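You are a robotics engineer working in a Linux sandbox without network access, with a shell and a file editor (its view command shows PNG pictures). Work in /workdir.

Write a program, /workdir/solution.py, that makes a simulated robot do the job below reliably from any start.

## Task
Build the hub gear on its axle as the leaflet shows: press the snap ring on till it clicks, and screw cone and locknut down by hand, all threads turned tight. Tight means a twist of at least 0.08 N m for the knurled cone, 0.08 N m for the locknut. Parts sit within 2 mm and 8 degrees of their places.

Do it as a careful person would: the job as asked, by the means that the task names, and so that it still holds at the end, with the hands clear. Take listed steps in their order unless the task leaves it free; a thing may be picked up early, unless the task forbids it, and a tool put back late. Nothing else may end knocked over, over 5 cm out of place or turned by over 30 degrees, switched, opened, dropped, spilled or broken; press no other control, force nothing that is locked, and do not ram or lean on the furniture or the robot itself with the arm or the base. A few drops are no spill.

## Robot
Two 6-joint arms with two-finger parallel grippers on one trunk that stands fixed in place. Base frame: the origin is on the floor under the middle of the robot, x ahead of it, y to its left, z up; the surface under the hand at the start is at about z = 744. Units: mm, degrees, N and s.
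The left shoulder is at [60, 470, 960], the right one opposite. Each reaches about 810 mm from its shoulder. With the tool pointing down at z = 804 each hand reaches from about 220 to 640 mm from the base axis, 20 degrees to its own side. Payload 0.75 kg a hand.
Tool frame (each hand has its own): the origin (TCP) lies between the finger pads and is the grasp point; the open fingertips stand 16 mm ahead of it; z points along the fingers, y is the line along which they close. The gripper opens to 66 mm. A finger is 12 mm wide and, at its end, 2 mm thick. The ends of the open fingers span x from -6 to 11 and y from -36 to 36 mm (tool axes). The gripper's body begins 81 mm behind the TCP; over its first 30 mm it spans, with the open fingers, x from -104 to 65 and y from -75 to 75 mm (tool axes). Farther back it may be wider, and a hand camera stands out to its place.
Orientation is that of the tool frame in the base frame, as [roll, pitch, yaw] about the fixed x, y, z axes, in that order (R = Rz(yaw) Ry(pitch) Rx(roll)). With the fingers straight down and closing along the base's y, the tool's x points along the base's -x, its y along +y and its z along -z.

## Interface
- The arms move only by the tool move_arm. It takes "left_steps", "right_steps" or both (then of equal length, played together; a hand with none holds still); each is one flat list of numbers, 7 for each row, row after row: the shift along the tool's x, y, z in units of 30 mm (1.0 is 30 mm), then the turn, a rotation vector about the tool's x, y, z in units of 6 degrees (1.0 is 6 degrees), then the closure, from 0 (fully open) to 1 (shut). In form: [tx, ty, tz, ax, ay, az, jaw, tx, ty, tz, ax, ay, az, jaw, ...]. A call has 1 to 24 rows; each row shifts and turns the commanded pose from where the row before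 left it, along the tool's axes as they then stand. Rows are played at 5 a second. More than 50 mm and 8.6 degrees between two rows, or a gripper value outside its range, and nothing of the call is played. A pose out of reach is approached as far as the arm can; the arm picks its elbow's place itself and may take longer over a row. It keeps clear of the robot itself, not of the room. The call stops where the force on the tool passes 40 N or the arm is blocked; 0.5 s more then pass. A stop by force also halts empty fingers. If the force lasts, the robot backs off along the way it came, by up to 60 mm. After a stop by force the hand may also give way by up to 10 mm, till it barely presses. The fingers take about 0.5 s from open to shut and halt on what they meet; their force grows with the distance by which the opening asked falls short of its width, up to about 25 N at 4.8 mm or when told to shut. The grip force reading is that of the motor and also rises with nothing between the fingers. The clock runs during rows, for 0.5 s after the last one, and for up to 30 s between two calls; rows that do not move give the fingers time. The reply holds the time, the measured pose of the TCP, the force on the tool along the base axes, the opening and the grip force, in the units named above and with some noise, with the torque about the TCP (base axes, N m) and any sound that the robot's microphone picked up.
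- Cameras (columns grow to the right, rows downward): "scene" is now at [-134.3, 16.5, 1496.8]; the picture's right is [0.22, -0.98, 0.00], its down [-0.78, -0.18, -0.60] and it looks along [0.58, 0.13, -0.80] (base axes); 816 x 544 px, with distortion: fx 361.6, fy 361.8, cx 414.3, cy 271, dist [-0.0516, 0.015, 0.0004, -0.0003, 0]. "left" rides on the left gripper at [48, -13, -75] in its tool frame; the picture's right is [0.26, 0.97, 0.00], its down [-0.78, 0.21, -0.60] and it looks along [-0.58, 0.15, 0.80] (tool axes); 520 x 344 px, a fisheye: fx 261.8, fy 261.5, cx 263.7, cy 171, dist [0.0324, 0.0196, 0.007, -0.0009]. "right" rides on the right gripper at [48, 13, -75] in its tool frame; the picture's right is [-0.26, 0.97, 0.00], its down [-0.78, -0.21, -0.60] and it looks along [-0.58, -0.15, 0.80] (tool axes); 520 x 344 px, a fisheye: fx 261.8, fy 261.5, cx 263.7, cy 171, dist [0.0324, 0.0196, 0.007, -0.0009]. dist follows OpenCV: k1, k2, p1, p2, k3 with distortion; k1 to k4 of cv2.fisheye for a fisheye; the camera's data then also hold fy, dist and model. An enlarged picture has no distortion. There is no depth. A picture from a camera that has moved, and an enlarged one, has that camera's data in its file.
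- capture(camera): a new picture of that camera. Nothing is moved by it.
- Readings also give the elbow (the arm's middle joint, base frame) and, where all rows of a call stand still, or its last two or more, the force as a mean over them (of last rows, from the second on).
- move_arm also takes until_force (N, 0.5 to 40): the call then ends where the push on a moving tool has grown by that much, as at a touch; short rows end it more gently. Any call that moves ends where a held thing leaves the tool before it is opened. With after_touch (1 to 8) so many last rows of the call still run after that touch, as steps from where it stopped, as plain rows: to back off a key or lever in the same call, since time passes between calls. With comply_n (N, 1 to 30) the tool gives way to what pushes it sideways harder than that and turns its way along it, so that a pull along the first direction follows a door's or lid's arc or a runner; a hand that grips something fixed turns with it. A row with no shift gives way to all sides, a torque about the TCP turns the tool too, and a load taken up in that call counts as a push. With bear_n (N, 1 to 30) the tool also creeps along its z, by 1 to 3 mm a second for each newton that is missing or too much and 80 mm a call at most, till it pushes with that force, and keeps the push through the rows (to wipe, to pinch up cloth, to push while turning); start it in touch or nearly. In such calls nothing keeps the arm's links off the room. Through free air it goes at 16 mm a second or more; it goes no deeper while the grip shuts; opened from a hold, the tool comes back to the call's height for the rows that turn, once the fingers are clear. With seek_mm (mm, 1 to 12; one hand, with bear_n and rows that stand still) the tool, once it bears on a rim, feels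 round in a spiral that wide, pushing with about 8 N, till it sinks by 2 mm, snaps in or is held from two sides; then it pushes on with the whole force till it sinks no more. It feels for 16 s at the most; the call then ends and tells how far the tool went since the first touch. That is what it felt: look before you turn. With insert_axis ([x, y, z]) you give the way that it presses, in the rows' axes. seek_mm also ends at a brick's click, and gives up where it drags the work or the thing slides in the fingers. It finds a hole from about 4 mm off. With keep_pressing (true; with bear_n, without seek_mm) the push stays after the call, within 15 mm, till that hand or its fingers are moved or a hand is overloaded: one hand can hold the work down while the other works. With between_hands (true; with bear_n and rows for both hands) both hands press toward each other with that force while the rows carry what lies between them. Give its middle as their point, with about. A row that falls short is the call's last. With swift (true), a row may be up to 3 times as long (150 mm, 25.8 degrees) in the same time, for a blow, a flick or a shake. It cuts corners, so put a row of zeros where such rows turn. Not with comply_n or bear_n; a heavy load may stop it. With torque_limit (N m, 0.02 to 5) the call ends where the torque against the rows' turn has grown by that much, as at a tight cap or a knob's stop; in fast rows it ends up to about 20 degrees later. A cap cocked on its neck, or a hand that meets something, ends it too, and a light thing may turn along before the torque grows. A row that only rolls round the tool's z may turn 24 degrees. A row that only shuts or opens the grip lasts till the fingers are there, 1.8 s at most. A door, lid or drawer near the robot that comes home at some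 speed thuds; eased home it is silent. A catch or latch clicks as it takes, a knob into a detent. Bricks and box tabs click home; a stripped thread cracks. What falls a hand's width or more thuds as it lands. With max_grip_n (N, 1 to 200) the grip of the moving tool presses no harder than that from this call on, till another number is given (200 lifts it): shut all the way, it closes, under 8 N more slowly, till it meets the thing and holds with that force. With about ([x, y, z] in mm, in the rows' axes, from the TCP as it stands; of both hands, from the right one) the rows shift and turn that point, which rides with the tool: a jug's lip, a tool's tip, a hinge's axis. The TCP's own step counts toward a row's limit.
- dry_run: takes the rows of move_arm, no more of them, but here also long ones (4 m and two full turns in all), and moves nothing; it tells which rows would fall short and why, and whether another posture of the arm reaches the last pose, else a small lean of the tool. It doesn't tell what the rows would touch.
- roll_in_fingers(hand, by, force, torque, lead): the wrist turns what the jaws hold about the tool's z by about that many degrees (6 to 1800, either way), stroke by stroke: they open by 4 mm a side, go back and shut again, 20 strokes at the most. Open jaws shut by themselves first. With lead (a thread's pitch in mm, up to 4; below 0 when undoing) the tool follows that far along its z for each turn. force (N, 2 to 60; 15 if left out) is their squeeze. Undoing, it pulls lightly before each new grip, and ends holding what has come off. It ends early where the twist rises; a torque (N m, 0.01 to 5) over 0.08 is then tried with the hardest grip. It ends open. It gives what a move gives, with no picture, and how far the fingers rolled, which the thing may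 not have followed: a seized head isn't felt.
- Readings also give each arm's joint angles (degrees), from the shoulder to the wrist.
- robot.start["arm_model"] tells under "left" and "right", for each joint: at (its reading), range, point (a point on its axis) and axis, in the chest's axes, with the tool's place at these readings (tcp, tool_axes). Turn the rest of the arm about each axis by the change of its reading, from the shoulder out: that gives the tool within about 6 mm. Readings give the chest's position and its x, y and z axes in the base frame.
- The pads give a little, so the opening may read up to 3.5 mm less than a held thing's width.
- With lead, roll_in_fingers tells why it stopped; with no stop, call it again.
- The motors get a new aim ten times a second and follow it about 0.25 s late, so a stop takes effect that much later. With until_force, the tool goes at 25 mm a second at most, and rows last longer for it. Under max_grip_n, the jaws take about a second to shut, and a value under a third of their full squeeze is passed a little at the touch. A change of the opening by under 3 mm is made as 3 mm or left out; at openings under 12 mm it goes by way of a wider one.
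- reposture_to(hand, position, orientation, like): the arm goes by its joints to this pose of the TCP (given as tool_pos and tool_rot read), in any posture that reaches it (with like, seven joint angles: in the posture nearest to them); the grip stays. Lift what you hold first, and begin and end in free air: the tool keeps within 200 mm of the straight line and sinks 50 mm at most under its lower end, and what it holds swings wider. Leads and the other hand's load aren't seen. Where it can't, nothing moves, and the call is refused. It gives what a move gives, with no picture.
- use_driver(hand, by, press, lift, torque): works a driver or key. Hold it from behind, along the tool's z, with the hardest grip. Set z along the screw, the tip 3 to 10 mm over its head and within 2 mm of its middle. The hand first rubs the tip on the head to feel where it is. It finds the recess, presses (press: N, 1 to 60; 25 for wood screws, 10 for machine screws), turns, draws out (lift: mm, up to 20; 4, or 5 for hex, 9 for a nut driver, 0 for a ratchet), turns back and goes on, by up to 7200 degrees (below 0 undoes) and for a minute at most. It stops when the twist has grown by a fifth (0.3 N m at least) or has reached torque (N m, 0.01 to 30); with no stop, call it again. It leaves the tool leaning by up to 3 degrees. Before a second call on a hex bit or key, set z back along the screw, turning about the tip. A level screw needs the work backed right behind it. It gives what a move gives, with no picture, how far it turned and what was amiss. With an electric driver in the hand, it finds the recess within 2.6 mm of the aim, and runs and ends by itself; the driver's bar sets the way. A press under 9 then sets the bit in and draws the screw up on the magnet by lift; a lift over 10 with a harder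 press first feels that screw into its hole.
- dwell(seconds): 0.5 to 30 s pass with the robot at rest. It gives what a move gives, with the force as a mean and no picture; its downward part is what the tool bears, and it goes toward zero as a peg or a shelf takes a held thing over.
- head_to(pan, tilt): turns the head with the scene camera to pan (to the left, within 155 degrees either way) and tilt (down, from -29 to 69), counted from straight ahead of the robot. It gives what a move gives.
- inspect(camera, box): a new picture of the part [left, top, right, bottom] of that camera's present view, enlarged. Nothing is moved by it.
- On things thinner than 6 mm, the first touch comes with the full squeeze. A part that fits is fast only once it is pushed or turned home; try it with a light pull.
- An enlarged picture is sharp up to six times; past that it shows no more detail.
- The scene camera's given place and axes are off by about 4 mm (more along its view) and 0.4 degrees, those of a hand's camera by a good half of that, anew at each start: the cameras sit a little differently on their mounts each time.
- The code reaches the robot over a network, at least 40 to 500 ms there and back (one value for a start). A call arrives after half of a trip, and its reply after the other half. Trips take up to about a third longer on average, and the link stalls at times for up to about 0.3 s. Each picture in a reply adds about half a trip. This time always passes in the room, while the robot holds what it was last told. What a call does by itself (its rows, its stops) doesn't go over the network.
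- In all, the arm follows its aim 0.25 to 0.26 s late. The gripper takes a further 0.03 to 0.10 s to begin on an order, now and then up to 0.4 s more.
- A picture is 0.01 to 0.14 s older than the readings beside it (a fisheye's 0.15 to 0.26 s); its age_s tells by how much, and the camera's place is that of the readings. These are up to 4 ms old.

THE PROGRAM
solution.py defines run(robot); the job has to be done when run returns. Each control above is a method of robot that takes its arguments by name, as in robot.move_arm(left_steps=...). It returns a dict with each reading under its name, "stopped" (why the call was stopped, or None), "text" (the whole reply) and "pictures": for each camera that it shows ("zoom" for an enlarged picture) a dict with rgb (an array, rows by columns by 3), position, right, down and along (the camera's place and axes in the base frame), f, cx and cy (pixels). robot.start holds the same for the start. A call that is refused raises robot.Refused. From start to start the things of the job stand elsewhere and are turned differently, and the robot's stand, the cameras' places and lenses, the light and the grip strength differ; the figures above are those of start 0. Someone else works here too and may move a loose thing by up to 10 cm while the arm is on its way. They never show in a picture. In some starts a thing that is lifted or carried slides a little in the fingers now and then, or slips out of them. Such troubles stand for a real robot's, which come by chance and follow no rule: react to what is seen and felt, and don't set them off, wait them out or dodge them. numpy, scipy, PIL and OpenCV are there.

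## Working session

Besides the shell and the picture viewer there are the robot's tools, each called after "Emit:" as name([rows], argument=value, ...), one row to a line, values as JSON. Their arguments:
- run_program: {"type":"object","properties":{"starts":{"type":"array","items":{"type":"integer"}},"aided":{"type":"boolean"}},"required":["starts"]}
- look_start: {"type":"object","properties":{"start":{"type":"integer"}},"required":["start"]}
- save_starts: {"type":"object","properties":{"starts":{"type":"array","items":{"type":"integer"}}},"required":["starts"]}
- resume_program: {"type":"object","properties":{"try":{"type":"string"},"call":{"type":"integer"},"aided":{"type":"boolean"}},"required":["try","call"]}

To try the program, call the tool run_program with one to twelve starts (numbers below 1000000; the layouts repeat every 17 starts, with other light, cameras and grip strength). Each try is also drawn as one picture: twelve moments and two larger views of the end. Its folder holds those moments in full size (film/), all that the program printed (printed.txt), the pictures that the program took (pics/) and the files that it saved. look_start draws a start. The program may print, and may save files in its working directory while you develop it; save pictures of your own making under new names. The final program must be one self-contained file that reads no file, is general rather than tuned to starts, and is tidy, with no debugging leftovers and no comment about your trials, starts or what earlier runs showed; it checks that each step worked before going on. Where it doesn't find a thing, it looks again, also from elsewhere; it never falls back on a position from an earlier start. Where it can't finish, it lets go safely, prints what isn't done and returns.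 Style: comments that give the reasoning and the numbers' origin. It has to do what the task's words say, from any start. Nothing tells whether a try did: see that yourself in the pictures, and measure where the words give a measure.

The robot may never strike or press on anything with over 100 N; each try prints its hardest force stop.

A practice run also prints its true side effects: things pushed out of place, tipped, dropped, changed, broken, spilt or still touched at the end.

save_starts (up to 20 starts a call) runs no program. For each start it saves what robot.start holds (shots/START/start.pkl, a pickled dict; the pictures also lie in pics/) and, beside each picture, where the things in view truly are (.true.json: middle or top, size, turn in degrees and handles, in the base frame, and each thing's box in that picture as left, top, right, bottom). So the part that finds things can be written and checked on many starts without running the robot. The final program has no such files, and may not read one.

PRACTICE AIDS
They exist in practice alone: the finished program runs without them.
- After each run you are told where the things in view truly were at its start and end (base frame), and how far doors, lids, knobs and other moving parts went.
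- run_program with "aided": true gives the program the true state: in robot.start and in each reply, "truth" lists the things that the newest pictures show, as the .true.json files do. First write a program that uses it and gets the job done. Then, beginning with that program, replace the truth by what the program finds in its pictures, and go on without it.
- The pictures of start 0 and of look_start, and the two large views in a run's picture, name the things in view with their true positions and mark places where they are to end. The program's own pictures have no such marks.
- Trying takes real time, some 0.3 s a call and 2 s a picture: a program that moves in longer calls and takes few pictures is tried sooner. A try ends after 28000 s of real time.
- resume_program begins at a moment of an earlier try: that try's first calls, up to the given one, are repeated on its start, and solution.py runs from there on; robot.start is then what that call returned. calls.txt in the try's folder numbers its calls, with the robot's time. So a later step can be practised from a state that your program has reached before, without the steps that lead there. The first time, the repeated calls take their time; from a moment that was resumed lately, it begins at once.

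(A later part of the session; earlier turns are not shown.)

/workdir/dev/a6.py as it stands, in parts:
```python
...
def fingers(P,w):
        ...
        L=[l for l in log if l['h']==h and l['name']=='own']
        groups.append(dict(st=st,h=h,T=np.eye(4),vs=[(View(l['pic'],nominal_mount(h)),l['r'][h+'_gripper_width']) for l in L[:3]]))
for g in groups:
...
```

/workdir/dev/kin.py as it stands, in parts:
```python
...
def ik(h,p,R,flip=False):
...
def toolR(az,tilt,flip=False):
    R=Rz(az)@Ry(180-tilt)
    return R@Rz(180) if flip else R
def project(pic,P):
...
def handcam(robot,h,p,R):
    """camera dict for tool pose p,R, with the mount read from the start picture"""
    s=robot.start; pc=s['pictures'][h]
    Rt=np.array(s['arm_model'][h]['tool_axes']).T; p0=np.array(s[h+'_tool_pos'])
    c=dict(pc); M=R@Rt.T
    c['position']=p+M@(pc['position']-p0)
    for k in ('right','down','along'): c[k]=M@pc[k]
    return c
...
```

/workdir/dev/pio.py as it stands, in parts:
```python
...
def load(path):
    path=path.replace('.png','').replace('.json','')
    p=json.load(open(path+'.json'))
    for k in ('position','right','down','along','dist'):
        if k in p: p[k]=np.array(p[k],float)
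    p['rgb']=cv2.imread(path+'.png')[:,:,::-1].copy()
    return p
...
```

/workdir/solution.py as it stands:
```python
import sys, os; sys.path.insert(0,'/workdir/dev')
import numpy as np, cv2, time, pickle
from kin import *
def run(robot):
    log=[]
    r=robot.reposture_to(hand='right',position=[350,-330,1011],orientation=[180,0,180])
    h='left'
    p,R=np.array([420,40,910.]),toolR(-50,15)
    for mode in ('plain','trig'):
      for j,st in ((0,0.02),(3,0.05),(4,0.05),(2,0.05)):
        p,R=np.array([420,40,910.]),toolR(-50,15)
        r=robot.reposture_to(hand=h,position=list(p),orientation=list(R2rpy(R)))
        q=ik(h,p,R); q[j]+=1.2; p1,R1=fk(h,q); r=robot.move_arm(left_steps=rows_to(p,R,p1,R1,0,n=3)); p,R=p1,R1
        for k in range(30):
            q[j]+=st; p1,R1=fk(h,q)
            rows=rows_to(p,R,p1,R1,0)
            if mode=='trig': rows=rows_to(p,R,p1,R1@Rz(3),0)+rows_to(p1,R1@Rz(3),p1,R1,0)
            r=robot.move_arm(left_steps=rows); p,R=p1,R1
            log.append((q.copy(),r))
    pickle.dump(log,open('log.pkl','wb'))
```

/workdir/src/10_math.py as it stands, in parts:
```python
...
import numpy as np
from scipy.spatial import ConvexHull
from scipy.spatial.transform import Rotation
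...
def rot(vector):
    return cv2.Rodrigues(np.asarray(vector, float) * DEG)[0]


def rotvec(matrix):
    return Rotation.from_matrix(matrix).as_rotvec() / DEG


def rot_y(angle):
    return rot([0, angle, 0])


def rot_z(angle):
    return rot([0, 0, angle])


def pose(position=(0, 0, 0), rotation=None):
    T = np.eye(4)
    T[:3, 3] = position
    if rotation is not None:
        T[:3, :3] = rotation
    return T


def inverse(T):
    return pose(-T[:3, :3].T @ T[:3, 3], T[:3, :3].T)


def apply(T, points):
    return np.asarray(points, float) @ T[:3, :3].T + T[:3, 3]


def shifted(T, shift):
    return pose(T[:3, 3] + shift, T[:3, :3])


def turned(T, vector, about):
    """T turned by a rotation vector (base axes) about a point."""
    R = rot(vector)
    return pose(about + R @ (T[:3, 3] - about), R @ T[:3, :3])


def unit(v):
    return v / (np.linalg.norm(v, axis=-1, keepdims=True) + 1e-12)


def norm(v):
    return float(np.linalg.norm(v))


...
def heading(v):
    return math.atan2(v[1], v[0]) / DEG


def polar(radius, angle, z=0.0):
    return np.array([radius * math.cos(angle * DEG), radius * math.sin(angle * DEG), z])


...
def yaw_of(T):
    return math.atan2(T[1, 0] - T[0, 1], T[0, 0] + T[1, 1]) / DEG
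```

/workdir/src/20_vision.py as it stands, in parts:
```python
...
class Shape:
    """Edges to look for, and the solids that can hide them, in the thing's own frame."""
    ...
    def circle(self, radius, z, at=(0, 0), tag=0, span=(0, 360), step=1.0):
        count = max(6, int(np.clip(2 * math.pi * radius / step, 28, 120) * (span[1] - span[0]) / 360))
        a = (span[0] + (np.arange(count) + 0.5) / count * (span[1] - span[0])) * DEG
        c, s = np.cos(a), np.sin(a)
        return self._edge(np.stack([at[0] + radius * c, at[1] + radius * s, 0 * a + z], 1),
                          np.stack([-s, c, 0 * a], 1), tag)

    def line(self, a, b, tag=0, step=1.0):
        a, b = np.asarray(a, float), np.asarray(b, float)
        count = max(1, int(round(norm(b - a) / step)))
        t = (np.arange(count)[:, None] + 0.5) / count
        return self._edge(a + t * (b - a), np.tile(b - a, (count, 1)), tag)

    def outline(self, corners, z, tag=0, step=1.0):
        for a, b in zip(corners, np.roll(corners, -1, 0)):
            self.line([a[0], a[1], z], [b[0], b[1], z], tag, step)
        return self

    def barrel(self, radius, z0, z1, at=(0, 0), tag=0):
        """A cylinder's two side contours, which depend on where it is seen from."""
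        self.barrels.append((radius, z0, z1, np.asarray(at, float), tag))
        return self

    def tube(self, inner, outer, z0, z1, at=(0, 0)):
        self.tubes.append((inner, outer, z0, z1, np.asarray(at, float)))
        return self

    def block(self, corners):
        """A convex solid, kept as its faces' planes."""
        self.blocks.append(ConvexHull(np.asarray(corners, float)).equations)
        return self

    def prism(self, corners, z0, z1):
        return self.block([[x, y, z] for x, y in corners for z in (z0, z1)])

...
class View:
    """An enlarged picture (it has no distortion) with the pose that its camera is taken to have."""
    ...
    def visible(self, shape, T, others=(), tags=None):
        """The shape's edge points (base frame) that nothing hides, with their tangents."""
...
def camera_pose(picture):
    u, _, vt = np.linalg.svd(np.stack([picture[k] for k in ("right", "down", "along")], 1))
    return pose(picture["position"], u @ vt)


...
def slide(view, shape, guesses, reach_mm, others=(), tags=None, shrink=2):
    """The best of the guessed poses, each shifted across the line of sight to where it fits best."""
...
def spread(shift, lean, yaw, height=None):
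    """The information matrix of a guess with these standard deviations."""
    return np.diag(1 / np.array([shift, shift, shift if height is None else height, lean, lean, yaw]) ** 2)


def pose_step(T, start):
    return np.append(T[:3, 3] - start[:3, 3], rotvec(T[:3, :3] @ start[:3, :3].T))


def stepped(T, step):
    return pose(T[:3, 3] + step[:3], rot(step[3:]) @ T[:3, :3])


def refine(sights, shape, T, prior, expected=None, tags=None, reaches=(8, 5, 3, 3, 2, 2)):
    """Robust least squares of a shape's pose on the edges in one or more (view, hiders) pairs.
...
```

View /workdir/m0.png

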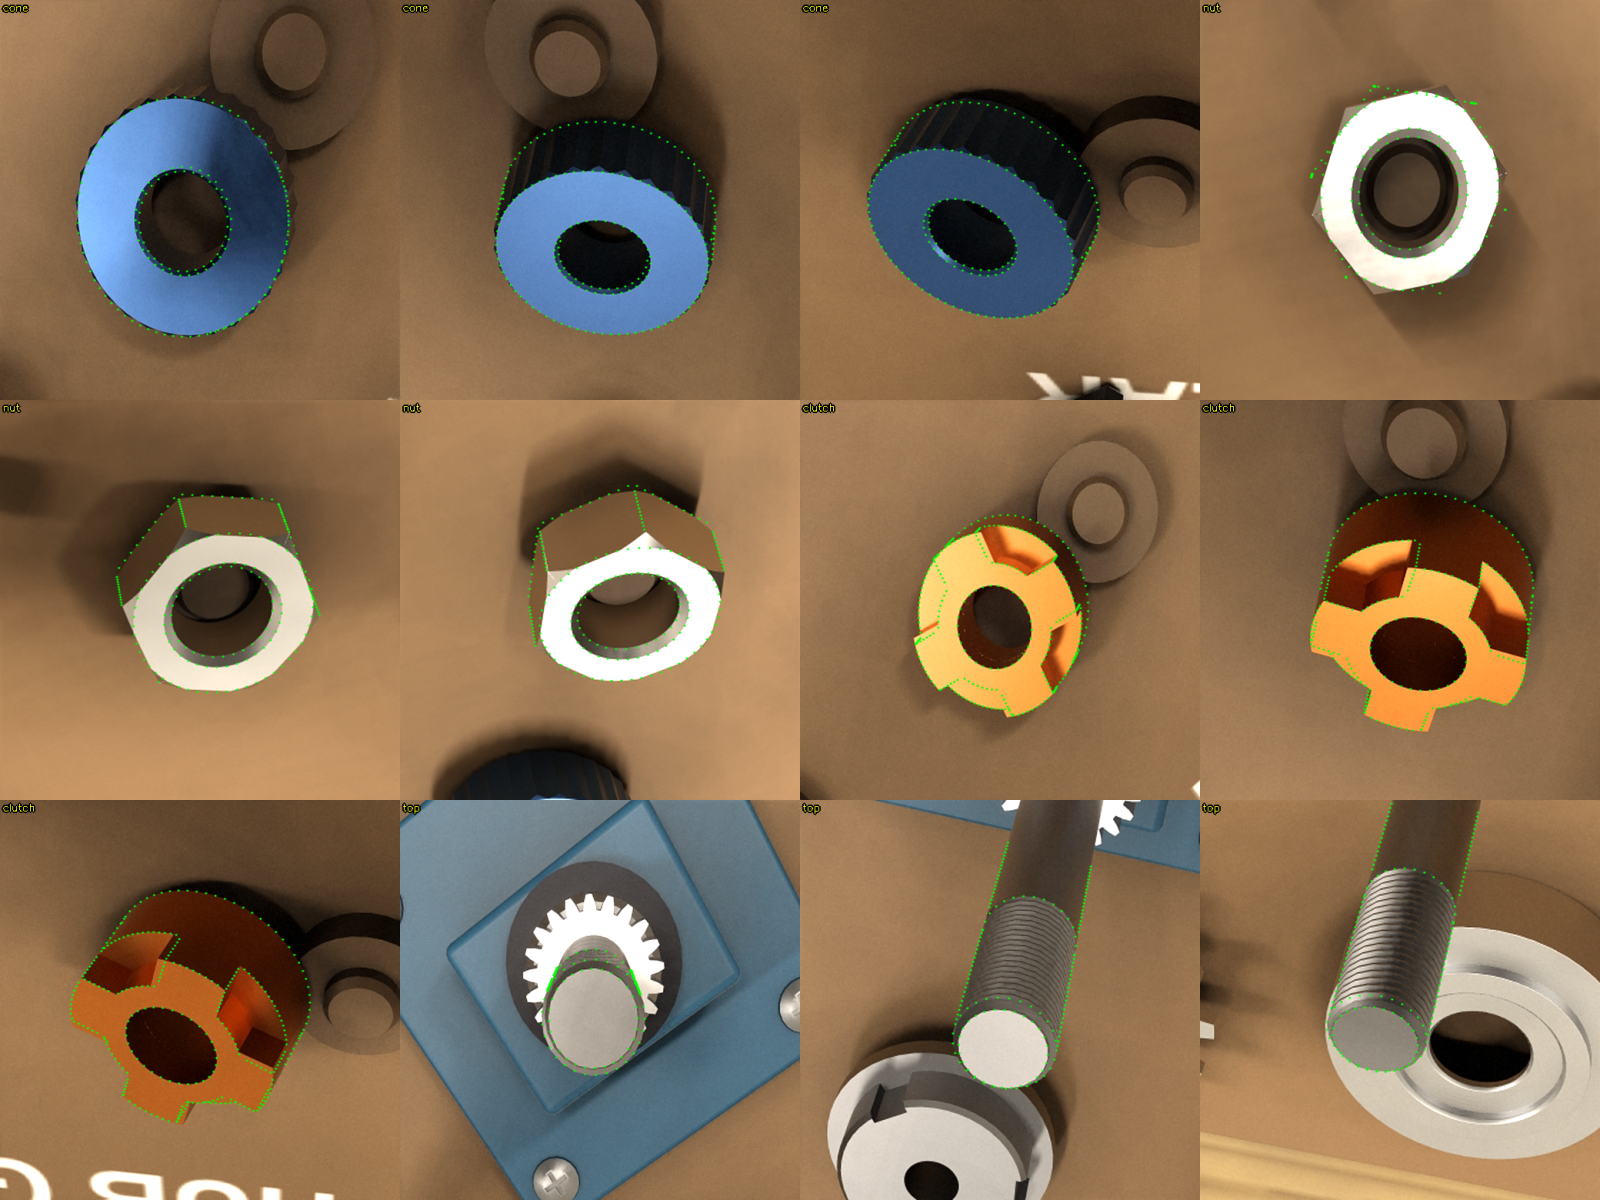

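```bash
cd /workdir; cat runs/008_start0/solution.py; python3 - <<'E'
import pickle
s,log=pickle.load(open('runs/008_start0/log.pkl','rb'))
for i,l in enumerate(log): print(i,l['name'],l['h'],[k for k in l], l['pic']['rgb'].shape, l['r']['left_tool_pos'],l['r']['left_tool_rot'],l['r']['right_tool_pos'],l['r']['right_tool_rot'])
E
```

```text
import sys, os; sys.path.insert(0,'/workdir/dev')
import numpy as np, cv2, time, pickle
from kin import *
PARK={'left':[330,400,1011],'right':[330,-400,1011]}
def run(robot):
    log=[]
    for h in PARK: robot.reposture_to(hand=h,position=PARK[h],orientation=[180,0,180])
    for h,y in (('left',330),('right',-300)):
        r=robot.reposture_to(hand=h,position=[420,y,1050],orientation=list(R2rpy(toolR(0,45))))
        for j in (0,0.35,0.7,0):
            r=robot.move_arm(**{h+'_steps':[0,0,0,0,0,0,j]*5})
            z=robot.inspect(camera=h,box=[110,60,420,300])
            log.append(dict(h=h,name='own',r=r,pic=z['pictures']['zoom']))
        robot.reposture_to(hand=h,position=PARK[h],orientation=[180,0,180])
    if robot.start['left_tool_pos'][1]>250:
      h='left'; r=robot.head_to(pan=0,tilt=25); sc=robot.capture(camera='scene')['pictures']['scene']
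      p=np.array([300,0,1290.]); v=p-sc['position']; v/=np.linalg.norm(v)
      zt=np.array([0,-1.,0]); zt-=v*(v@zt); zt/=np.linalg.norm(zt)
      for k in (0,1):
        R=np.stack([np.cross(v,zt),v,zt],1)
        if R[2,0]>0: R=R@Rz(180)
        R=R@Rz(90*k)
        r=robot.reposture_to(hand=h,position=list(p),orientation=list(R2rpy(R))); r=robot.dwell(seconds=1)
        pp,RR=pose_of(r,h)
        for c,half in ((-10,38),(-60,110)):
            z=robot.inspect(camera='scene',box=box_for(sc,pp+RR[:,2]*c,half))
            log.append(dict(h=h,name='scene',r=r,pic=z['pictures']['zoom']))
    pickle.dump((robot.start,log),open('log.pkl','wb'))
0 own left ['h', 'name', 'r', 'pic'] (520, 520, 3) [420.6, 331.1, 1041.5] [178.8, 43.8, 179.5] [329.1, -398.6, 1005.8] [-179.5, -1.3, -180.0]
1 own left ['h', 'name', 'r', 'pic'] (520, 520, 3) [420.0, 330.1, 1041.4] [179.1, 43.8, 179.5] [329.0, -398.7, 1005.7] [-179.5, -1.3, -180.0]
2 own left ['h', 'name', 'r', 'pic'] (520, 520, 3) [419.8, 330.3, 1041.6] [179.1, 43.8, 179.5] [328.9, -398.8, 1005.6] [-179.5, -1.3, -180.0]
3 own left ['h', 'name', 'r', 'pic'] (520, 520, 3) [419.6, 330.3, 1041.5] [179.3, 43.8, 179.7] [328.7, -398.9, 1005.6] [-179.5, -1.3, -180.0]
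4 own right ['h', 'name', 'r', 'pic'] (520, 520, 3) [325.6, 400.5, 1005.1] [179.8, -1.0, -179.9] [419.4, -302.3, 1044.9] [-178.9, 44.3, -179.6]
5 own right ['h', 'name', 'r', 'pic'] (520, 520, 3) [325.9, 400.4, 1005.3] [179.8, -1.0, -179.9] [418.7, -301.1, 1043.6] [-179.6, 44.1, -180.0]
6 own right ['h', 'name', 'r', 'pic'] (520, 520, 3) [326.1, 400.4, 1005.6] [179.8, -1.0, -179.9] [418.9, -300.6, 1043.7] [-179.7, 44.2, -179.9]
7 own right ['h', 'name', 'r', 'pic'] (520, 520, 3) [326.4, 400.5, 1005.5] [179.8, -0.9, -179.9] [419.7, -301.5, 1044.2] [-179.3, 44.4, -179.7]
8 scene left ['h', 'name', 'r', 'pic'] (542, 816, 3) [303.1, -1.1, 1277.4] [-92.7, 58.2, 177.6] [327.1, -400.0, 1002.9] [-179.5, -1.5, 180.0]
9 scene left ['h', 'name', 'r', 'pic'] (542, 816, 3) [303.1, -1.1, 1277.4] [-92.7, 58.2, 177.6] [327.1, -400.0, 1002.9] [-179.5, -1.5, 180.0]
10 scene left ['h', 'name', 'r', 'pic'] (542, 816, 3) [303.7, -1.5, 1279.5] [91.1, 31.6, 0.8] [327.6, -400.0, 1003.6] [-179.6, -1.4, -180.0]
11 scene left ['h', 'name', 'r', 'pic'] (542, 816, 3) [303.7, -1.5, 1279.5] [91.1, 31.6, 0.8] [327.6, -400.0, 1003.6] [-179.6, -1.4, -180.0]
```

```bash
cd /workdir; cat > src/30_shapes.py <<'E'
# ---------------------------------------------------------------------------------------------
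# The kit. Sizes were measured in calibrated close-ups. A part's frame has its origin in the
# middle of its underside and z along its axis.
# ---------------------------------------------------------------------------------------------

AXLE_TOP, AXLE_RADIUS, SUN_TOP = 116.0, 4.75, 54.4
PIN_CIRCLE = 16.9
PAWL = np.array([(7.47, -3.32), (7.47, -0.62), (-4.4, 3.22), (-7.38, 1.98), (-7.38, -2.06), (-5.44, -3.32)])
POCKET = np.array([(7.8, 13.77), (7.8, 17.0), (-4.5, 21.0), (-7.81, 19.58), (-7.81, 15.21), (-5.64, 13.77)])
POCKET_RADIUS = 17.45        # where the pawl's outline has equal play on all sides of the pocket
PLATE, SHAFT, END = 1, 2, 3  # tags: the base plate, the shaft with the sun, the axle's threaded end


def rectangle(a, b):
    return np.array([[a, b], [-a, b], [-a, -b], [a, -b]], float)


def teeth(count, root, tip, root_width, tip_width, phase=0.0):
    corners = ((root, -root_width), (tip, -tip_width), (tip, tip_width), (root, root_width))
    return np.array([polar(r, phase + k * 360 / count + w / 2 / r / DEG)[:2]
                     for k in range(count) for r, w in corners])


def axle_shape():
    s = Shape().outline(rectangle(31.75, 31.75), 3.8, PLATE, 2).prism(rectangle(31.75, 31.75), 0, 3.8)
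    s.outline(rectangle(13.9, 17.8), 24, PLATE, 2).prism(rectangle(13.9, 17.8), 0, 24)
    for corner in rectangle(25, 25):
        s.circle(3.96, 4.86, corner, PLATE)
    s.circle(13.05, 25.5, tag=PLATE).tube(0, 13.05, 24, 25.5)
    s.barrel(9.35, 27, 43, tag=SHAFT).tube(0, 9.35, 24, 44).tube(0, 8.5, 44, SUN_TOP)
    s.barrel(4.69, 57, 94, tag=SHAFT).tube(0, 4.69, 44, AXLE_TOP - 0.9)
    return s.circle(4.07, AXLE_TOP, tag=END, step=0.6).barrel(4.73, 97, 114, tag=END)


def cage_shape():
    s = Shape().circle(15.35, 5).circle(9.63, 5).circle(15.35, 1.46).circle(9.63, 1.46).tube(9.63, 15.35, 1.46, 5)
    for k in range(10):
        s.circle(2.27, 5, polar(12.5, 36 * k)[:2], tag=1)
    return s


def carrier_shape():
    s = Shape().circle(29, 10).circle(9.74, 10).circle(29, 0.5).barrel(29, 1, 9).tube(9.74, 29, 0.5, 10)
    for k in range(3):
        s.circle(3.13, 10, polar(PIN_CIRCLE, 90 + 120 * k)[:2], step=0.5)
    return s


def pin_shape():
    return Shape().circle(2.1, 20).circle(3, 19).circle(3, 1).barrel(3, 1, 19).tube(0, 3, 1, 19).tube(0, 2.1, 0, 20)


def planet_shape():
    s = Shape().circle(3.79, 10, step=0.5).circle(3.17, 9.37).tube(3.17, 8.4, 0, 9.37).tube(3.79, 7.3, 0, 10)
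    return s.outline(teeth(21, 7.38, 8.46, 1.66, 1.3), 10, tag=1, step=0.6).barrel(9.0, 1, 9, tag=1)


def gear_ring_shape():
    s = Shape().circle(29, 17).circle(29, 0.5).barrel(29, 1, 16).circle(24, 22).circle(24, 17)
    s.circle(11.3, 22).circle(11.3, 17).circle(5.92, 17).tube(5.92, 29, 0.5, 17).tube(11.3, 24, 10, 22)
    return s.outline(POCKET, 22, step=0.5).outline(-POCKET, 22, step=0.5)


def pawl_shape():
    s = Shape().outline(PAWL, 13, step=0.5).outline(PAWL, 0.9, step=0.8).prism(PAWL, 0.9, 13)
    for x, y in PAWL:
        s.line([x, y, 1], [x, y, 12.5])
    return s


def clutch_shape():
    s = Shape().circle(4.94, 12, step=0.6).circle(11, 0.86).barrel(11, 1, 8).tube(4.94, 11, 0.86, 8).tube(4.94, 7.5, 0, 12)
    for a in range(0, 360, 90):
        R = rot_z(a)
        s.circle(11, 12, span=(a - 15, a + 15), step=0.6).circle(7.5, 12, span=(a + 26, a + 64), step=0.6)
        s.circle(11, 8.05, span=(a + 18, a + 72), step=0.6)
        s.prism([(R @ [x, y, 0])[:2] for x in (6, 10.5) for y in (-3.17, 3.17)], 1, 12)
        for y in (-3.17, 3.17):
            s.line(R @ [7, y, 12], R @ [10.5, y, 12], step=0.5).line(R @ [10.53, y, 12], R @ [10.53, y, 8.2], step=0.7)
    return s


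def ball_ring_shape():
    s = Shape().circle(29, 15.8).circle(29, 0.5).barrel(29, 1, 15).circle(21, 18).circle(16.5, 18)
    return s.circle(16.1, 15).circle(9.55, 15).tube(9.55, 29, 0.5, 15).tube(16.5, 21, 10, 18)


def driver_shape():
    s = Shape().circle(4.92, 22, step=0.6).circle(21, 12).circle(21, 8).barrel(17.2, 12.5, 20.5)
    s.tube(4.9, 21, 8, 12).tube(4.9, 15, 0, 22).tube(4.9, 17.2, 12, 21)
    for a in (90, 210, 330):
        R = rot_z(a)
        s.circle(16.3, 22, span=(a + 13, a + 107)).circle(17.2, 21.1, span=(a + 13, a + 107))
        s.circle(17.2, 12, span=(a + 13, a + 107)).line(R @ [15.05, -3.25, 22], R @ [15.05, 3.25, 22], step=0.4)
        for y in (-3.25, 3.25):
            s.line(R @ [15.05, y, 22], R @ [15.95, y, 22], step=0.3).line(R @ [16.92, y, 21], R @ [16.92, y, 12.5], step=0.8)
    return s


def dust_ring_shape():
    return Shape().circle(27, 3).circle(17.34, 3).circle(27, 0).tube(17.34, 27, 0, 3)


def sprocket_shape():
    s = Shape().tube(17.31, 22.36, 0, 3)
    for k in range(13):
        R, between = rot_z(180 + k * 360 / 13), rot_z(180 + (k + 0.5) * 360 / 13)
        s.line(R @ [28.8, -1.8, 3], R @ [28.8, 1.8, 3], step=0.8).line(between @ [22.36, -0.8, 3], between @ [22.36, 0.8, 3])
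        s.prism([(R @ [x, side * y, 0])[:2] for x, y in ((22, 2.9), (28.8, 1.8)) for side in (-1, 1)], 0, 3)
        for side in (-1, 1):
            s.line(R @ [28.8, side * 1.8, 3], R @ [24.44, side * 2.5, 3], step=0.8)
    for a in (90, 210, 330):
        R = rot_z(a)
        s.circle(17.31, 3, span=(a + 10, a + 110)).line(R @ [15.24, -2.73, 3], R @ [15.24, 2.73, 3], step=0.3)
        for y in (-2.73, 2.73):
            s.line(R @ [15.24, y, 3], R @ [17, y, 3], step=0.3)
    return s


def snap_ring_shape():
    return Shape().circle(20.33, 1.25).circle(17.74, 1.25).tube(18.2, 19.9, 0.3, 2.2)


def cone_shape():
    s = Shape().circle(11.8, 8).circle(5.36, 8, step=0.6).circle(4.95, 7.56)
    return s.circle(12.1, 0.4).barrel(12.15, 1, 7).tube(4.95, 11.8, 0.4, 7.56).tube(5.36, 11.8, 0.4, 8)


def nut_shape():
    corners = np.array([polar(9.82, 60 * k)[:2] for k in range(6)])
    s = Shape().circle(5.73, 8, step=0.6).circle(4.95, 7.25).outline(corners, 0.4).tube(4.95, 8.5, 0.4, 7.25)
    for k, (x, y) in enumerate(corners):
        R = rot_z(60 * k + 30)
        s.line([x, y, 1], [x, y, 7], step=0.7).line(R @ [8.5, -2.3, 8], R @ [8.5, 2.3, 8], step=0.5)
        s.circle(8.82, 8, span=(60 * k - 13, 60 * k + 13), step=0.6)
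        s.prism([(R @ [u, v, 0])[:2] for u, v in ((6, 3.4), (6, -3.4), (8.5, 4.9), (8.5, -4.9))], 0.4, 7.3)
    return s


class Kind:
    """A kind of part. Its look repeats every `period` degrees about its axis (0: it is round)."""

    def __init__(self, name, shape, radius, height, period):
        self.name, self.shape, self.radius, self.height, self.period = name, shape, radius, height, period


AXLE = axle_shape()
CAGE = Kind("ball cage", cage_shape(), 15.4, 6, 36)
CARRIER = Kind("planet carrier", carrier_shape(), 29, 10, 120)
PIN = Kind("planet pin", pin_shape(), 3, 20, 0)
PLANET = Kind("planet gear", planet_shape(), 9.1, 10, 360 / 21)
GEAR_RING = Kind("gear ring", gear_ring_shape(), 29, 22, 180)
PAWL_KIND = Kind("pawl", pawl_shape(), 8.2, 13, 360)
CLUTCH = Kind("bronze clutch", clutch_shape(), 11, 12, 90)
BALL_RING = Kind("ball ring", ball_ring_shape(), 29, 18, 0)
DRIVER = Kind("sprocket driver", driver_shape(), 21, 22, 120)
DUST_RING = Kind("dust ring", dust_ring_shape(), 27, 3, 0)
SPROCKET = Kind("three-lug sprocket", sprocket_shape(), 28.8, 3, 360)
SNAP_RING = Kind("snap ring", snap_ring_shape(), 20.3, 2.5, 0)
CONE = Kind("knurled cone", cone_shape(), 12.2, 8, 0)
NUT = Kind("locknut", nut_shape(), 9.8, 8, 60)
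KINDS = (CAGE, CARRIER, PIN, PLANET, GEAR_RING, PAWL_KIND, CLUTCH, BALL_RING, DRIVER, DUST_RING, SPROCKET,
         SNAP_RING, CONE, NUT)

FINGERTIP = 16.0             # the fingers end so far ahead of the TCP
PAD_MIDDLE = 3.25            # at their ends the fingers span x from -1.75 to 8.25 (tool frame)


def fingers_shape(width):
    """The lower 46 mm of both fingers at this opening, with the edges that their own camera shows
    cleanly. They are toed in, so they grip with their very ends."""
    s = Shape()
    inner = width / 2 - 0.43 + 0.3 * (66 - width) / 46
    for side in (-1, 1):
        end = np.array([[x, side * (inner + y), FINGERTIP] for x, y in ((-1.75, 0), (8.25, 0), (8.25, 1), (-1.75, 1))])
        root = np.array([[x, side * (inner + y), -30] for x, y in ((-18, 4.4), (17, 4.4), (17, 22.4), (-18, 19.4))])
        s.block(np.vstack([end, root])).line(end[0], end[1], step=0.5)
        for k in (0, 2):
            s.line(end[k], end[k] + 0.8 * (root[k] - end[k]), step=0.7)
    return s


E
python3 dev/a6.py
```

```text
{'xa': np.float64(-1.75), 'xb': np.float64(8.25), 'y0': np.float64(-0.43), 't': np.float64(1.0), 'zt': 16.0, 'xc': np.float64(-17.98), 'xd': np.float64(23.35), 'yi': np.float64(4.0), 'yo': 19.0, 'yi2': np.float64(0.97), 'yo2': np.float64(22.28), 'w1': np.float64(0.3), 'w2': 0.0, 'xd2': np.float64(16.82), 'dz': np.float64(-0.05), 'dx': np.float64(0.04)}
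0 left [ 0.89 -0.36  0.3   0.19 -0.1   0.49] [0.74 0.79 1.  ] mount err in cam frame [-0.57  1.03  0.34  0.05  0.46 -0.27]
0 right [ 1.33  1.58 -3.61  0.13  0.05 -0.09] [0.76 0.84 0.77] mount err in cam frame [-1.28 -0.81  3.9  -0.01  0.06  0.16]
1 left [-1.95 -0.37 -0.33  0.4  -0.04  0.05] [0.78 0.86 0.88] mount err in cam frame [ 0.3  -1.74 -0.81 -0.07  0.35  0.2 ]
1 right [ 1.28  1.22 -2.83  0.06 -0.17  0.11] [0.73 0.82 0.81] mount err in cam frame [-0.95 -0.17  3.22  0.18  0.07 -0.08]
3 left [-1.66 -1.15  1.4   0.23 -0.07  0.11] [0.76 0.86 0.82] mount err in cam frame [ 1.12 -0.21 -1.91  0.01  0.26  0.06]
3 right [-0.96  0.22  2.15 -0.15  0.3   0.09] [0.77 0.84 0.85] mount err in cam frame [-0.45  0.05 -2.27 -0.33 -0.   -0.12]
4 left [ 0.65  2.7   2.69  0.07 -0.07  0.11] [0.74 0.74 0.82] mount err in cam frame [-2.98  1.63 -2.19  0.05  0.13 -0.04]
4 right [-0.16 -0.56  0.25  0.09 -0.05  0.24] [0.77 0.84 0.89] mount err in cam frame [ 0.2   0.03 -0.37  0.08  0.2  -0.14]
```

View /workdir/m0.png

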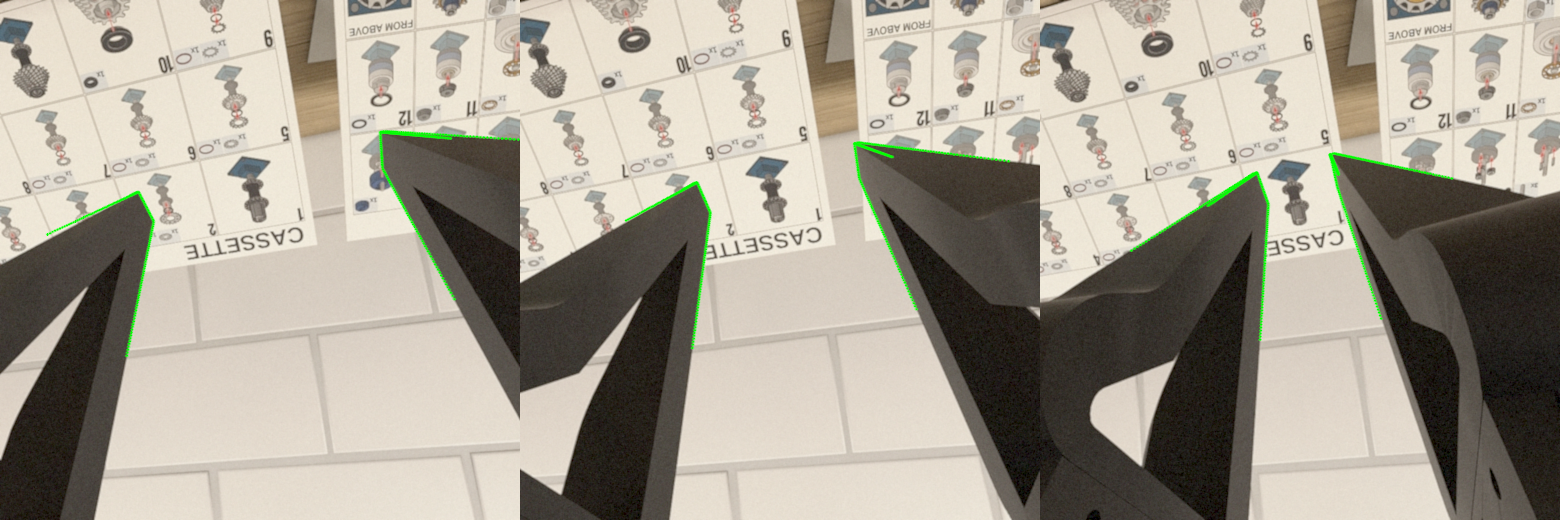

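```bash
cd /workdir; cat > src/40_arm.py <<'E'
# ---------------------------------------------------------------------------------------------
# The arms. Link lengths and joint ranges are those of robot.start["arm_model"]. Joints are
# counted waist, shoulder, elbow, forearm roll, wrist pitch, wrist roll, as for the right arm.
# ---------------------------------------------------------------------------------------------

UPPER_ARM, FOREARM, HAND, CRANK = 305.85, 300.0, 199.8, 11.228
SHOULDERS = {"left": np.array([60.0, 470.0, 960.0]), "right": np.array([60.0, -470.0, 960.0])}
OPENING = 66.0
# By how much each joint trails its aim, whichever way it moves; refined while the arm works.
FRICTION = np.array([0.2, 0.8, 0.42, 0.2, 0.2, 0.2])


def forward(side, q):
    fore = rot_z(q[0]) @ rot_y(q[1] + q[2])
    wrist = SHOULDERS[side] + rot_z(q[0]) @ rot_y(q[1] + CRANK)[:, 2] * UPPER_ARM + fore[:, 2] * FOREARM
    R = fore @ rot_z(q[3]) @ rot_y(q[4]) @ rot_z(q[5])
    return pose(wrist + HAND * R[:, 2], R)


def joints(side, T):
    """The elbow-up joint angles for a tool pose, or None where it is out of reach."""
    wrist = T[:3, 3] - HAND * T[:3, 2] - SHOULDERS[side]
    cosine = (wrist @ wrist - UPPER_ARM ** 2 - FOREARM ** 2) / (2 * UPPER_ARM * FOREARM)
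    if abs(cosine) > 1:
        return None
    bend, waist = math.acos(cosine), heading(wrist)
    upper = (math.atan2(norm(wrist[:2]), wrist[2])
             - math.atan2(FOREARM * math.sin(bend), UPPER_ARM + FOREARM * cosine)) / DEG
    M = (rot_z(waist) @ rot_y(upper + bend / DEG)).T @ T[:3, :3]
    return np.array([waist, upper - CRANK, bend / DEG + CRANK, heading(M[:, 2]),
                     math.acos(np.clip(M[2, 2], -1, 1)) / DEG, heading([-M[2, 0], M[2, 1]])])


def loads(q):
    """The levers that gravity has on the shoulder, elbow and wrist pitch, each about 1 at most."""
    fore = rot_y(q[1] + q[2])
    hand = (fore @ rot_z(q[3]) @ rot_y(q[4]))
    wrist = hand[1, 1] * hand[0, 2] - hand[0, 1] * hand[1, 2]
    elbow = fore[0, 2] + 0.25 * hand[0, 2]
    return np.array([0, 0.6 * math.sin((q[1] + CRANK) * DEG) + 0.4 * elbow, elbow,
                     fore[1, 2] * hand[0, 2] - fore[0, 2] * hand[1, 2], wrist, 0])


def nominal_mount(side):
    """The hand camera's pose in the tool frame, as the robot gives it."""
    s = 1 if side == "left" else -1
    along = unit(np.array([-0.5760, 0.1527 * s, 0.8031]))
    right = np.array([0.2562 * s, 0.9666, 0])
    right = unit(right - along * (along @ right))
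    return pose([47.5, -12.5 * s, -75.1], np.stack([right, np.cross(along, right), along], 1))


def to_pixels(picture, points):
    """Where points, given in the camera's own axes, fall in its plain picture."""
    x, y, z = np.asarray(points, float).T
    k = picture["dist"]
    if picture.get("model") == "fisheye":
        t = np.arctan2(np.hypot(x, y), z)
        stretch = t * (1 + k[0] * t ** 2 + k[1] * t ** 4 + k[2] * t ** 6 + k[3] * t ** 8) / (np.hypot(x, y) + 1e-9)
    else:
        r2 = (x * x + y * y) / z ** 2
        stretch = (1 + k[0] * r2 + k[1] * r2 ** 2) / z
    return np.stack([picture["f"] * x * stretch + picture["cx"], picture["f"] * y * stretch + picture["cy"]], 1)


def box_around(picture, camera, points, margin):
    """The box of the plain picture that holds these points with a margin (mm), or None."""
    local = apply(inverse(camera), np.atleast_2d(points))
    if local[:, 2].min() < 15:
        return None
    pixels = to_pixels(picture, np.vstack([local + margin * np.array(d) for d in
                                           ((1, 0, 0), (-1, 0, 0), (0, 1, 0), (0, -1, 0))]))
    size = np.array(picture["rgb"].shape[1::-1])
    low, high = np.clip(pixels.min(0), 0, size), np.clip(pixels.max(0), 0, size)
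    return [int(round(v)) for v in (*low, *high)] if (high - low).min() > 10 else None


class Arm:
    """One arm. Its poses are true ones: the readings, corrected by the calibration. The joints are
    soft, so each aim is set ahead by the sag and the friction that the joint will trail by."""

    def __init__(self, robot, side):
        self.robot, self.side = robot, side
        self.lens = robot.start["pictures"][side]
        model = robot.start["arm_model"][side]
        start = pose(robot.start[side + "_tool_pos"], np.array(model["tool_axes"]).T)
        self.given_mount = inverse(start) @ camera_pose(self.lens)
        self.errors = np.zeros(15)  # joint offsets (6), flex under gravity (3), camera mount (6)
        self.trail = np.stack([np.zeros(6), FRICTION], 1)
        self.doubt = np.tile(np.diag([0.2, 0.1]) ** 2, (6, 1, 1))
        self.way, self.opening = np.zeros(6), OPENING
        self.read(robot.start)
        self.aim = self.q - self.sag(self.q)

    def read(self, reply):
        self.reply = reply
        R = Rotation.from_euler("xyz", reply[self.side + "_tool_rot"], degrees=True).as_matrix()
        q = joints(self.side, pose(reply[self.side + "_tool_pos"], R))
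        self.q = self.q if q is None else q
        self.width = reply[self.side + "_gripper_width"]

    def bend(self, q, errors=None):
        errors = self.errors if errors is None else errors
        return errors[:6] + loads(q) * [0, errors[6], errors[7], errors[8], errors[8], 0]

    def mount(self, errors=None):
        errors = self.errors if errors is None else errors
        return self.given_mount @ pose(errors[9:12], rot(errors[12:15]))

    def true_pose(self, q, errors=None):
        return forward(self.side, q + self.bend(q, errors))

    @property
    def tool(self):
        return self.true_pose(self.q)

    @property
    def camera(self):
        return self.tool @ self.mount()

    def readings_for(self, T):
        q = joints(self.side, T)
        return None if q is None else q - self.bend(q - self.bend(q))

    def sag(self, q):
        return loads(q) * [0, 1.5, 0.5, 0.0, 0.0, 0] + self.trail[:, 0]

    def learn(self, before):
        """A Kalman step on the sag and the friction of each joint that has just moved freely."""
        miss = self.q - self.aim - self.sag(self.q) + self.trail[:, 1] * self.way
        for j in range(6):
            moved = (self.q[j] - before[j]) * self.way[j]
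            if moved > 0.03:
                h = np.array([1.0, -self.way[j]])
                P = self.doubt[j] + np.diag([0.02 + 0.01 * min(moved, 20), 0.005]) ** 2
                gain = P @ h / (h @ P @ h + 0.06 ** 2)
                self.trail[j] += gain * miss[j]
                self.doubt[j] = P - np.outer(gain, h @ P)

    def play(self, path, opening=None, rest=1, free=True, **options):
        """Run through a list of joint readings, one a row, and then rest for so many rows."""
        self.opening = self.opening if opening is None else opening
        before, last, rows = self.q, self.q, []
        T = forward(self.side, self.aim)
        for q in path:
            self.way = np.where(np.abs(q - last) > 0.01, np.sign(q - last), self.way)
            self.aim, last = q - self.sag(q) + self.trail[:, 1] * self.way, q
            goal = forward(self.side, self.aim)
            shift, turn = goal[:3, 3] - T[:3, 3], rotvec(T[:3, :3].T @ goal[:3, :3])
            parts = int(max(norm(shift) / 49, norm(turn) / 8.4)) + 1
            for _ in range(parts):
                rows.append([*(T[:3, :3].T @ shift / parts / 30), *(turn / parts / 6)])
                T = pose(T[:3, 3] + shift / parts, T[:3, :3] @ rot(turn / parts))
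        rows += [[0.0] * 6] * rest
        closure = float(np.clip(1 - self.opening / OPENING, 0, 1))
        for k in range(0, len(rows), 24):
            steps = [float(v) for row in rows[k:k + 24] for v in (*row, closure)]
            self.read(self.robot.move_arm(**{self.side + "_steps": steps}, **options))
            if self.reply["stopped"]:
                print('STOPPED', self.reply["stopped"])  #dbg
                self.aim = self.q - self.sag(self.q)
                return False
        LOG.append(dict(side=self.side, before=before, q=self.q, aim=self.aim, way=self.way, goal=last, free=free, trail=self.trail.copy(), reply=self.reply))  #dbg
        if free:
            self.learn(before)
        return True

    def line(self, goal, start=None, step=30.0):
        """Joint readings along a straight line, or None where a part of it is out of reach."""
        start = self.tool if start is None else start
        way = pose_step(goal, start)
        count = int(max(norm(way[:3]) / step, norm(way[3:]) / 6)) + 1
        path = [self.readings_for(stepped(start, way * (k + 1) / count)) for k in range(count)]
        return None if any(q is None for q in path) else path

    def jump(self, T):
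        """Go by the joints to a pose in free air. This also makes the aim exactly known again."""
        q = self.readings_for(T)
        self.way = np.sign(q - self.q)
        self.aim = q - self.sag(q) + self.trail[:, 1] * self.way
        goal = forward(self.side, self.aim)
        rpy = Rotation.from_matrix(goal[:3, :3]).as_euler("xyz", degrees=True)
        self.read(self.robot.reposture_to(hand=self.side, position=goal[:3, 3].tolist(), orientation=rpy.tolist()))

    def look(self, points, margin):
        """An enlarged picture of what lies around these points, or None if they are out of view."""
        box = box_around(self.lens, self.camera, points, margin)
        if box is None:
            return None
        picture = self.robot.inspect(camera=self.side, box=box)["pictures"]["zoom"]
        q = joints(self.side, camera_pose(picture) @ inverse(self.given_mount))
        self.q = self.q if q is None else q
        view = View(picture, self.camera)
        view.arm, view.q = self, self.q
        return view


E
cat > dev/build.py <<'E'
import glob,sys
final='final' in sys.argv
out=''
for f in sorted(glob.glob('/workdir/src/[0-9]*.py')):
    for l in open(f):
        if final and l.rstrip().endswith('#dbg'): continue
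        out+=l
extra=[a for a in sys.argv[1:] if a.endswith('.py')]
if not final: out+='\n\n'+open('/workdir/dev/dbg.py').read()
for e in extra: out+='\n\n'+open(e).read()
open('/workdir/solution.py','w').write(out.rstrip()+'\n')
compile(out,'solution.py','exec'); print(len(out.splitlines()),'lines')
E
cat > dev/dbg.py <<'E'
import pickle, os, time
np.set_printoptions(suppress=True,linewidth=200,precision=2)
LOG=[]
def overlay(view,items,scale=1,gain=1.0):
    im=np.clip(view.rgb[:,:,::-1]*gain,0,255).astype(np.uint8).copy()
    if scale!=1: im=cv2.resize(im,None,fx=scale,fy=scale,interpolation=cv2.INTER_CUBIC)
    cols=[(0,255,0),(255,0,255),(0,255,255),(0,0,255),(255,255,0)]
    for i,it in enumerate(items):
        shape,T=it[:2]; others=it[2] if len(it)>2 else ()
        p,t,_=view.visible(shape,T,others)
        for u,v in view.project(p):
            if abs(u)<5000 and abs(v)<5000: cv2.circle(im,(int(round(((u+.5)*scale-.5)*16)),int(round(((v+.5)*scale-.5)*16))),12,cols[i%5],-1,cv2.LINE_AA,4)
    return im
def grid(ims,cols,w=None):
    if w: ims=[cv2.resize(i,(w,int(w*i.shape[0]/i.shape[1])),interpolation=cv2.INTER_AREA if w<i.shape[1] else cv2.INTER_CUBIC) for i in ims]
    H=max(i.shape[0] for i in ims); W=max(i.shape[1] for i in ims)
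    ims=[cv2.copyMakeBorder(i,0,H-i.shape[0],0,W-i.shape[1],0) for i in ims]
    while len(ims)%cols: ims.append(ims[0]*0)
    return np.vstack([np.hstack(ims[i:i+cols]) for i in range(0,len(ims),cols)])
def label(im,s,y=14):
    cv2.putText(im,s,(3,y),0,0.45,(0,0,0),3); cv2.putText(im,s,(3,y),0,0.45,(0,255,255),1); return im
_N=[0]
def show(name,view,items=(),text=''):
    if view is None or not os.path.exists('pics') and 'runs' not in os.getcwd(): return
    os.makedirs('dbg',exist_ok=True); _N[0]+=1
    cv2.imwrite('dbg/%03d_%s.jpg'%(_N[0],name.replace(' ','-')),label(overlay(view,items,gain=1.15),text,30),[1,88])
    return _N[0]
E
cat > dev/core.py <<'E'
import glob,os
for _f in sorted(glob.glob('/workdir/src/[0-9]*.py'))+['/workdir/dev/dbg.py']:
    exec(compile(open(_f).read(),_f,'exec'))
E
python3 - <<'E'
import sys; sys.path.insert(0,'/workdir/dev')
from core import *
import kin,time
for side in ('left','right'):
    T=pose([400,30,800],kin.toolR(20,15)); q=joints(side,T); print(q,kin.ik(side,T[:3,3],T[:3,:3]),pose_step(forward(side,q),T),loads(q))
t=time.time()
for i in range(1000): joints('left',T)
print(time.time()-t)
E
```

```text
[-57.52  49.36  63.64  16.24  64.6  -84.21] [ 57.52  49.36  63.64 -16.24  64.6   84.21] [-0. -0.  0. -0.  0.  0.] [ 0.    0.9   0.93 -0.23  0.03  0.  ]
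[ 58.86  54.34  53.82 -10.75  60.49  43.24] [ 58.86  54.34  53.82 -10.75  60.49  43.24] [ 0.  0.  0. -0. -0.  0.] [0.   0.95 1.   0.15 0.19 0.  ]
0.025492429733276367
```

```bash
cd /workdir; sed -i 's/^from scipy.spatial import ConvexHull/from scipy.optimize import least_squares\nfrom scipy.spatial import ConvexHull/' src/10_math.py
cat > src/50_calibration.py <<'E'
# ---------------------------------------------------------------------------------------------
# Calibration. The hands lie degrees from where they are read. Views of the axle stand from several
# postures give each arm's joint offsets; a view of its own fingers gives the camera's mount.
# ---------------------------------------------------------------------------------------------

TABLE = 744.0
PADS = np.array([PAD_MIDDLE, 0, FINGERTIP])
# The spreads that the robot's description gives for offsets, flex and camera mount.
ERROR_SPREAD = np.array([2, 2, 2, 4, 3, 5, 0.5, 0.5, 0.4, 2.5, 2.5, 2.5, 0.3, 0.3, 0.3])


def hand_rotation(bearing, tilt, roll=0.0, sideways=0.0):
    """Fingers down, then swung by tilt toward the bearing. With no roll the camera trails."""
    return rot_z(bearing) @ rot([sideways, 0, 0]) @ rot_y(180 - tilt) @ rot_z(roll)


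def viewpoint(arm, R, point, distance):
    """The tool pose from which the camera sees a point between the fingertips, so far away."""
    eye = arm.mount()[:3, 3]
    return pose(point - R @ (eye + distance * unit(PADS - eye)), R)


def room(q):
    """Degrees left to the nearest joint limit. The elbow stays bent, so that it can still correct,
    and the wrist stays off its singular straight pose."""
    if q is None:
        return -1.0
    return float(min(q[1] + 100, 67 - q[1], q[2] - 22, 170 - q[2], 165 - abs(q[3]), q[4] - 15, 120 - q[4],
                     168 - abs(q[5])))


class Calibration:
    """Both arms' errors and the axle's pose, fitted to all that the hand cameras have seen."""

    def __init__(self, arms, axle):
        self.arms, self.axle, self.first_guess = arms, axle, axle
        self.stands, self.fingers = [], []

    def solve(self):
        middle = pose([0, 0, 50])

        def split(x):
            return {arm: x[15 * k:15 * k + 15] for k, arm in enumerate(self.arms)}, pose(x[30:33], rot_z(x[33]))

        def misfit(x):
            errors, axle = split(x)
            parts = [e / ERROR_SPREAD for e in errors.values()]
            parts.append(pose_step(axle, self.first_guess)[[0, 1, 2, 5]] / [6, 6, 1, 1])
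            for arm, q, seen in self.stands:
                T = arm.true_pose(q, errors[arm]) @ arm.mount(errors[arm]) @ seen
                parts.append(pose_step(T @ middle, axle @ middle) / [0.25, 0.25, 0.25, 0.12, 0.12, 0.12])
            for arm, seen in self.fingers:
                T = arm.mount(errors[arm]) @ seen
                parts.append(pose_step(T @ pose(PADS), pose(PADS)) / [0.25, 0.25, 0.25, 0.5, 0.5, 0.5])
            return np.concatenate(parts)

        start = np.concatenate([arm.errors for arm in self.arms] + [self.axle[:3, 3], [yaw_of(self.axle)]])
        result = least_squares(misfit, start, loss="soft_l1", f_scale=2.0, max_nfev=25)
        errors, self.axle = split(result.x)
        for arm in self.arms:
            arm.errors = errors[arm]
        self.left = misfit(result.x)[34:]  #dbg

    def see_fingers(self, arm):
        shape = fingers_shape(arm.width)
        view = arm.look(apply(arm.tool, [[3, -38, 16], [3, 38, 16], [0, -38, -12], [0, 38, -12]]), 8)
        guesses = [shifted(arm.tool, depth * view.camera[:3, 2]) for depth in (-6, -4, -2, 0, 2, 4, 6)]
        _, T = slide(view, shape, guesses, 8, shrink=3)
        fit = refine([(view, ())], shape, T, spread(3, 0.3, 0.3), arm.tool, reaches=(10, 8, 5, 3, 2, 2))
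        show('fingers', view, [(shape, fit.T)], f'{fit.share:.2f}')  #dbg
        print('   fingers', arm.side, round(fit.share, 2), pose_step(inverse(arm.tool) @ fit.T @ pose(PADS), pose(PADS)))  #dbg
        if fit.share > 0.55:
            self.fingers.append((arm, inverse(view.camera) @ fit.T))
        return fit.share > 0.55

    def see_stand(self, arm):
        known = sum(a is arm for a, _, _ in self.stands)
        doubt = (40, 20, 12)[min(known, 2)]
        corners = [[x, y, 0] for x, y in rectangle(32, 32)] + [[0, 0, AXLE_TOP]]
        view = arm.look(apply(self.axle, corners), doubt * 0.7)
        if view is None:
            return False
        hiders = [(fingers_shape(arm.width), arm.tool, 2.0)]
        eye, middle = view.camera[:3, 3], apply(self.axle, [0, 0, 20])
        line = unit(middle - eye)
        guesses = [turned(shifted(self.axle, depth * line), angle * line, eye)
                   for depth in ((-14, -7, 0, 7, 14) if known < 2 else (-5, 0, 5))
                   for angle in ((-9, -6, -3, 0, 3, 6, 9) if known < 2 else (-2, 0, 2))]
        _, T = slide(view, AXLE, guesses, doubt, tags=[PLATE], shrink=3)
        T = refine([(view, hiders)], AXLE, T, spread(20, 4, 4), tags=[PLATE], reaches=(10, 8, 6, 4, 3)).T
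        fit = refine([(view, hiders)], AXLE, T, spread(20, 4, 4), reaches=(8, 6, 4, 3, 2, 2))
        show('stand', view, [(AXLE, fit.T, hiders)], f'{fit.share:.2f}')  #dbg
        print('   stand', arm.side, round(fit.share, 2), fit.count, pose_step(fit.T, self.axle), arm.q)  #dbg
        good = fit.share > 0.45 and fit.count > 100
        if good:
            self.stands.append((arm, view.q, inverse(view.camera) @ fit.T))
        return good

    def viewpoints(self, arm):
        """Postures that differ much in all three wrist joints, since these carry the largest errors."""
        point = apply(self.axle, [0, 0, 55])
        bearing = heading(point - SHOULDERS[arm.side])
        for tilt, roll, sideways in ((10, 0, 0), (0, 60, 0), (22, 35, 20), (30, 0, 0), (22, -35, -20), (0, -60, 0),
                                     (-8, 0, 0), (15, -30, 20), (15, 30, -20)):
            for more in range(0, 50, 5):
                T = viewpoint(arm, hand_rotation(bearing, tilt + more, roll, sideways), point, 230 + more)
                T[2, 3] = max(T[2, 3], TABLE + AXLE_TOP + 50)
                if room(joints(arm.side, T)) > 3:
                    yield T
                    break


E
cat > dev/x1.py <<'E'
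PARK={'left':pose([330,400,1011],hand_rotation(0,0)),'right':pose([330,-400,1011],hand_rotation(0,0))}
def travel(arm,goal,**k):
    q=arm.readings_for(goal); n=int(max(np.abs(q-arm.q).max()/5, norm(goal[:3,3]-arm.tool[:3,3])/35))+1
    return arm.play([arm.q+(q-arm.q)*(i+1)/n for i in range(n)],**k)
def calibrate(robot,axle):
    arms=[Arm(robot,s) for s in ('left','right')]
    for a in arms: a.jump(PARK[a.side])
    cal=Calibration(arms,pose([*axle,TABLE]))
    for a in arms:
        for k,T in enumerate(cal.viewpoints(a)):
            if k==7: break
            travel(a,T,rest=4)
            if k in (0,3): cal.see_fingers(a)
            cal.see_stand(a); cal.solve()
        print(a.side,a.errors,cal.axle[:3,3],yaw_of(cal.axle)); print(cal.left.reshape(-1,6))
        travel(a,PARK[a.side])
    return arms,cal
def run(robot):
    c=[t for t in robot.start['truth'] if t['name']=='planet carrier'][0]['centre']
    t0=time.time()
    arms,cal=calibrate(robot,[c[0]+23,c[1]-118])
    print('time',time.time()-t0)
    # precision of descents
    rng=np.random.default_rng(0)
    for a in arms:
        A=cal.axle[:3,3]; b=heading(A-SHOULDERS[a.side])
        for rep in range(3):
            P=SHOULDERS[a.side]+polar((480,540,600)[rep],b); P[2]=TABLE+170
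            T=pose(P,hand_rotation(b,(0,10,20)[rep],30*rep))
            travel(a,shifted(T,[0,0,40])); 
            for z in (10,6,3,0,-3,-6,-9,-12,-12,-12,0,0,-4,-8):
                G=shifted(T,[0,0,z]); a.play(a.line(G,step=10)); print(a.side,rep,z,pose_step(a.tool@pose(PADS),G@pose(PADS)),a.q-a.readings_for(G),a.way)
        print(a.trail.T)
        travel(a,PARK[a.side])
    # gripper survey
    L,R=arms; views=[]
    if A[1]>0:
      P=np.array([400,0,1000.])
      for roll,op in ((0,66),(45,66),(90,66),(135,66),(-45,66),(-90,66),(0,6),(90,6),(-90,6)):
        travel(L,pose(P+[0,60,0],hand_rotation(-60,0,roll-60)),opening=op,rest=5)
        travel(R,viewpoint(R,hand_rotation(60,60),P+[0,60,50],330),rest=4)
        L.play([],rest=1)
        for pts,m in (([[0,0,16],[0,0,-130]],95),([[0,0,16],[0,0,-50]],45)):
            v=R.look(apply(L.tool,pts),m); views.append((v.rgb.astype(np.uint8),v.f,v.centre,v.camera,L.tool,L.width))
    pickle.dump((LOG,views),open('log.pkl','wb'))
E
python3 dev/build.py dev/x1.py
```

```text
928 lines
```

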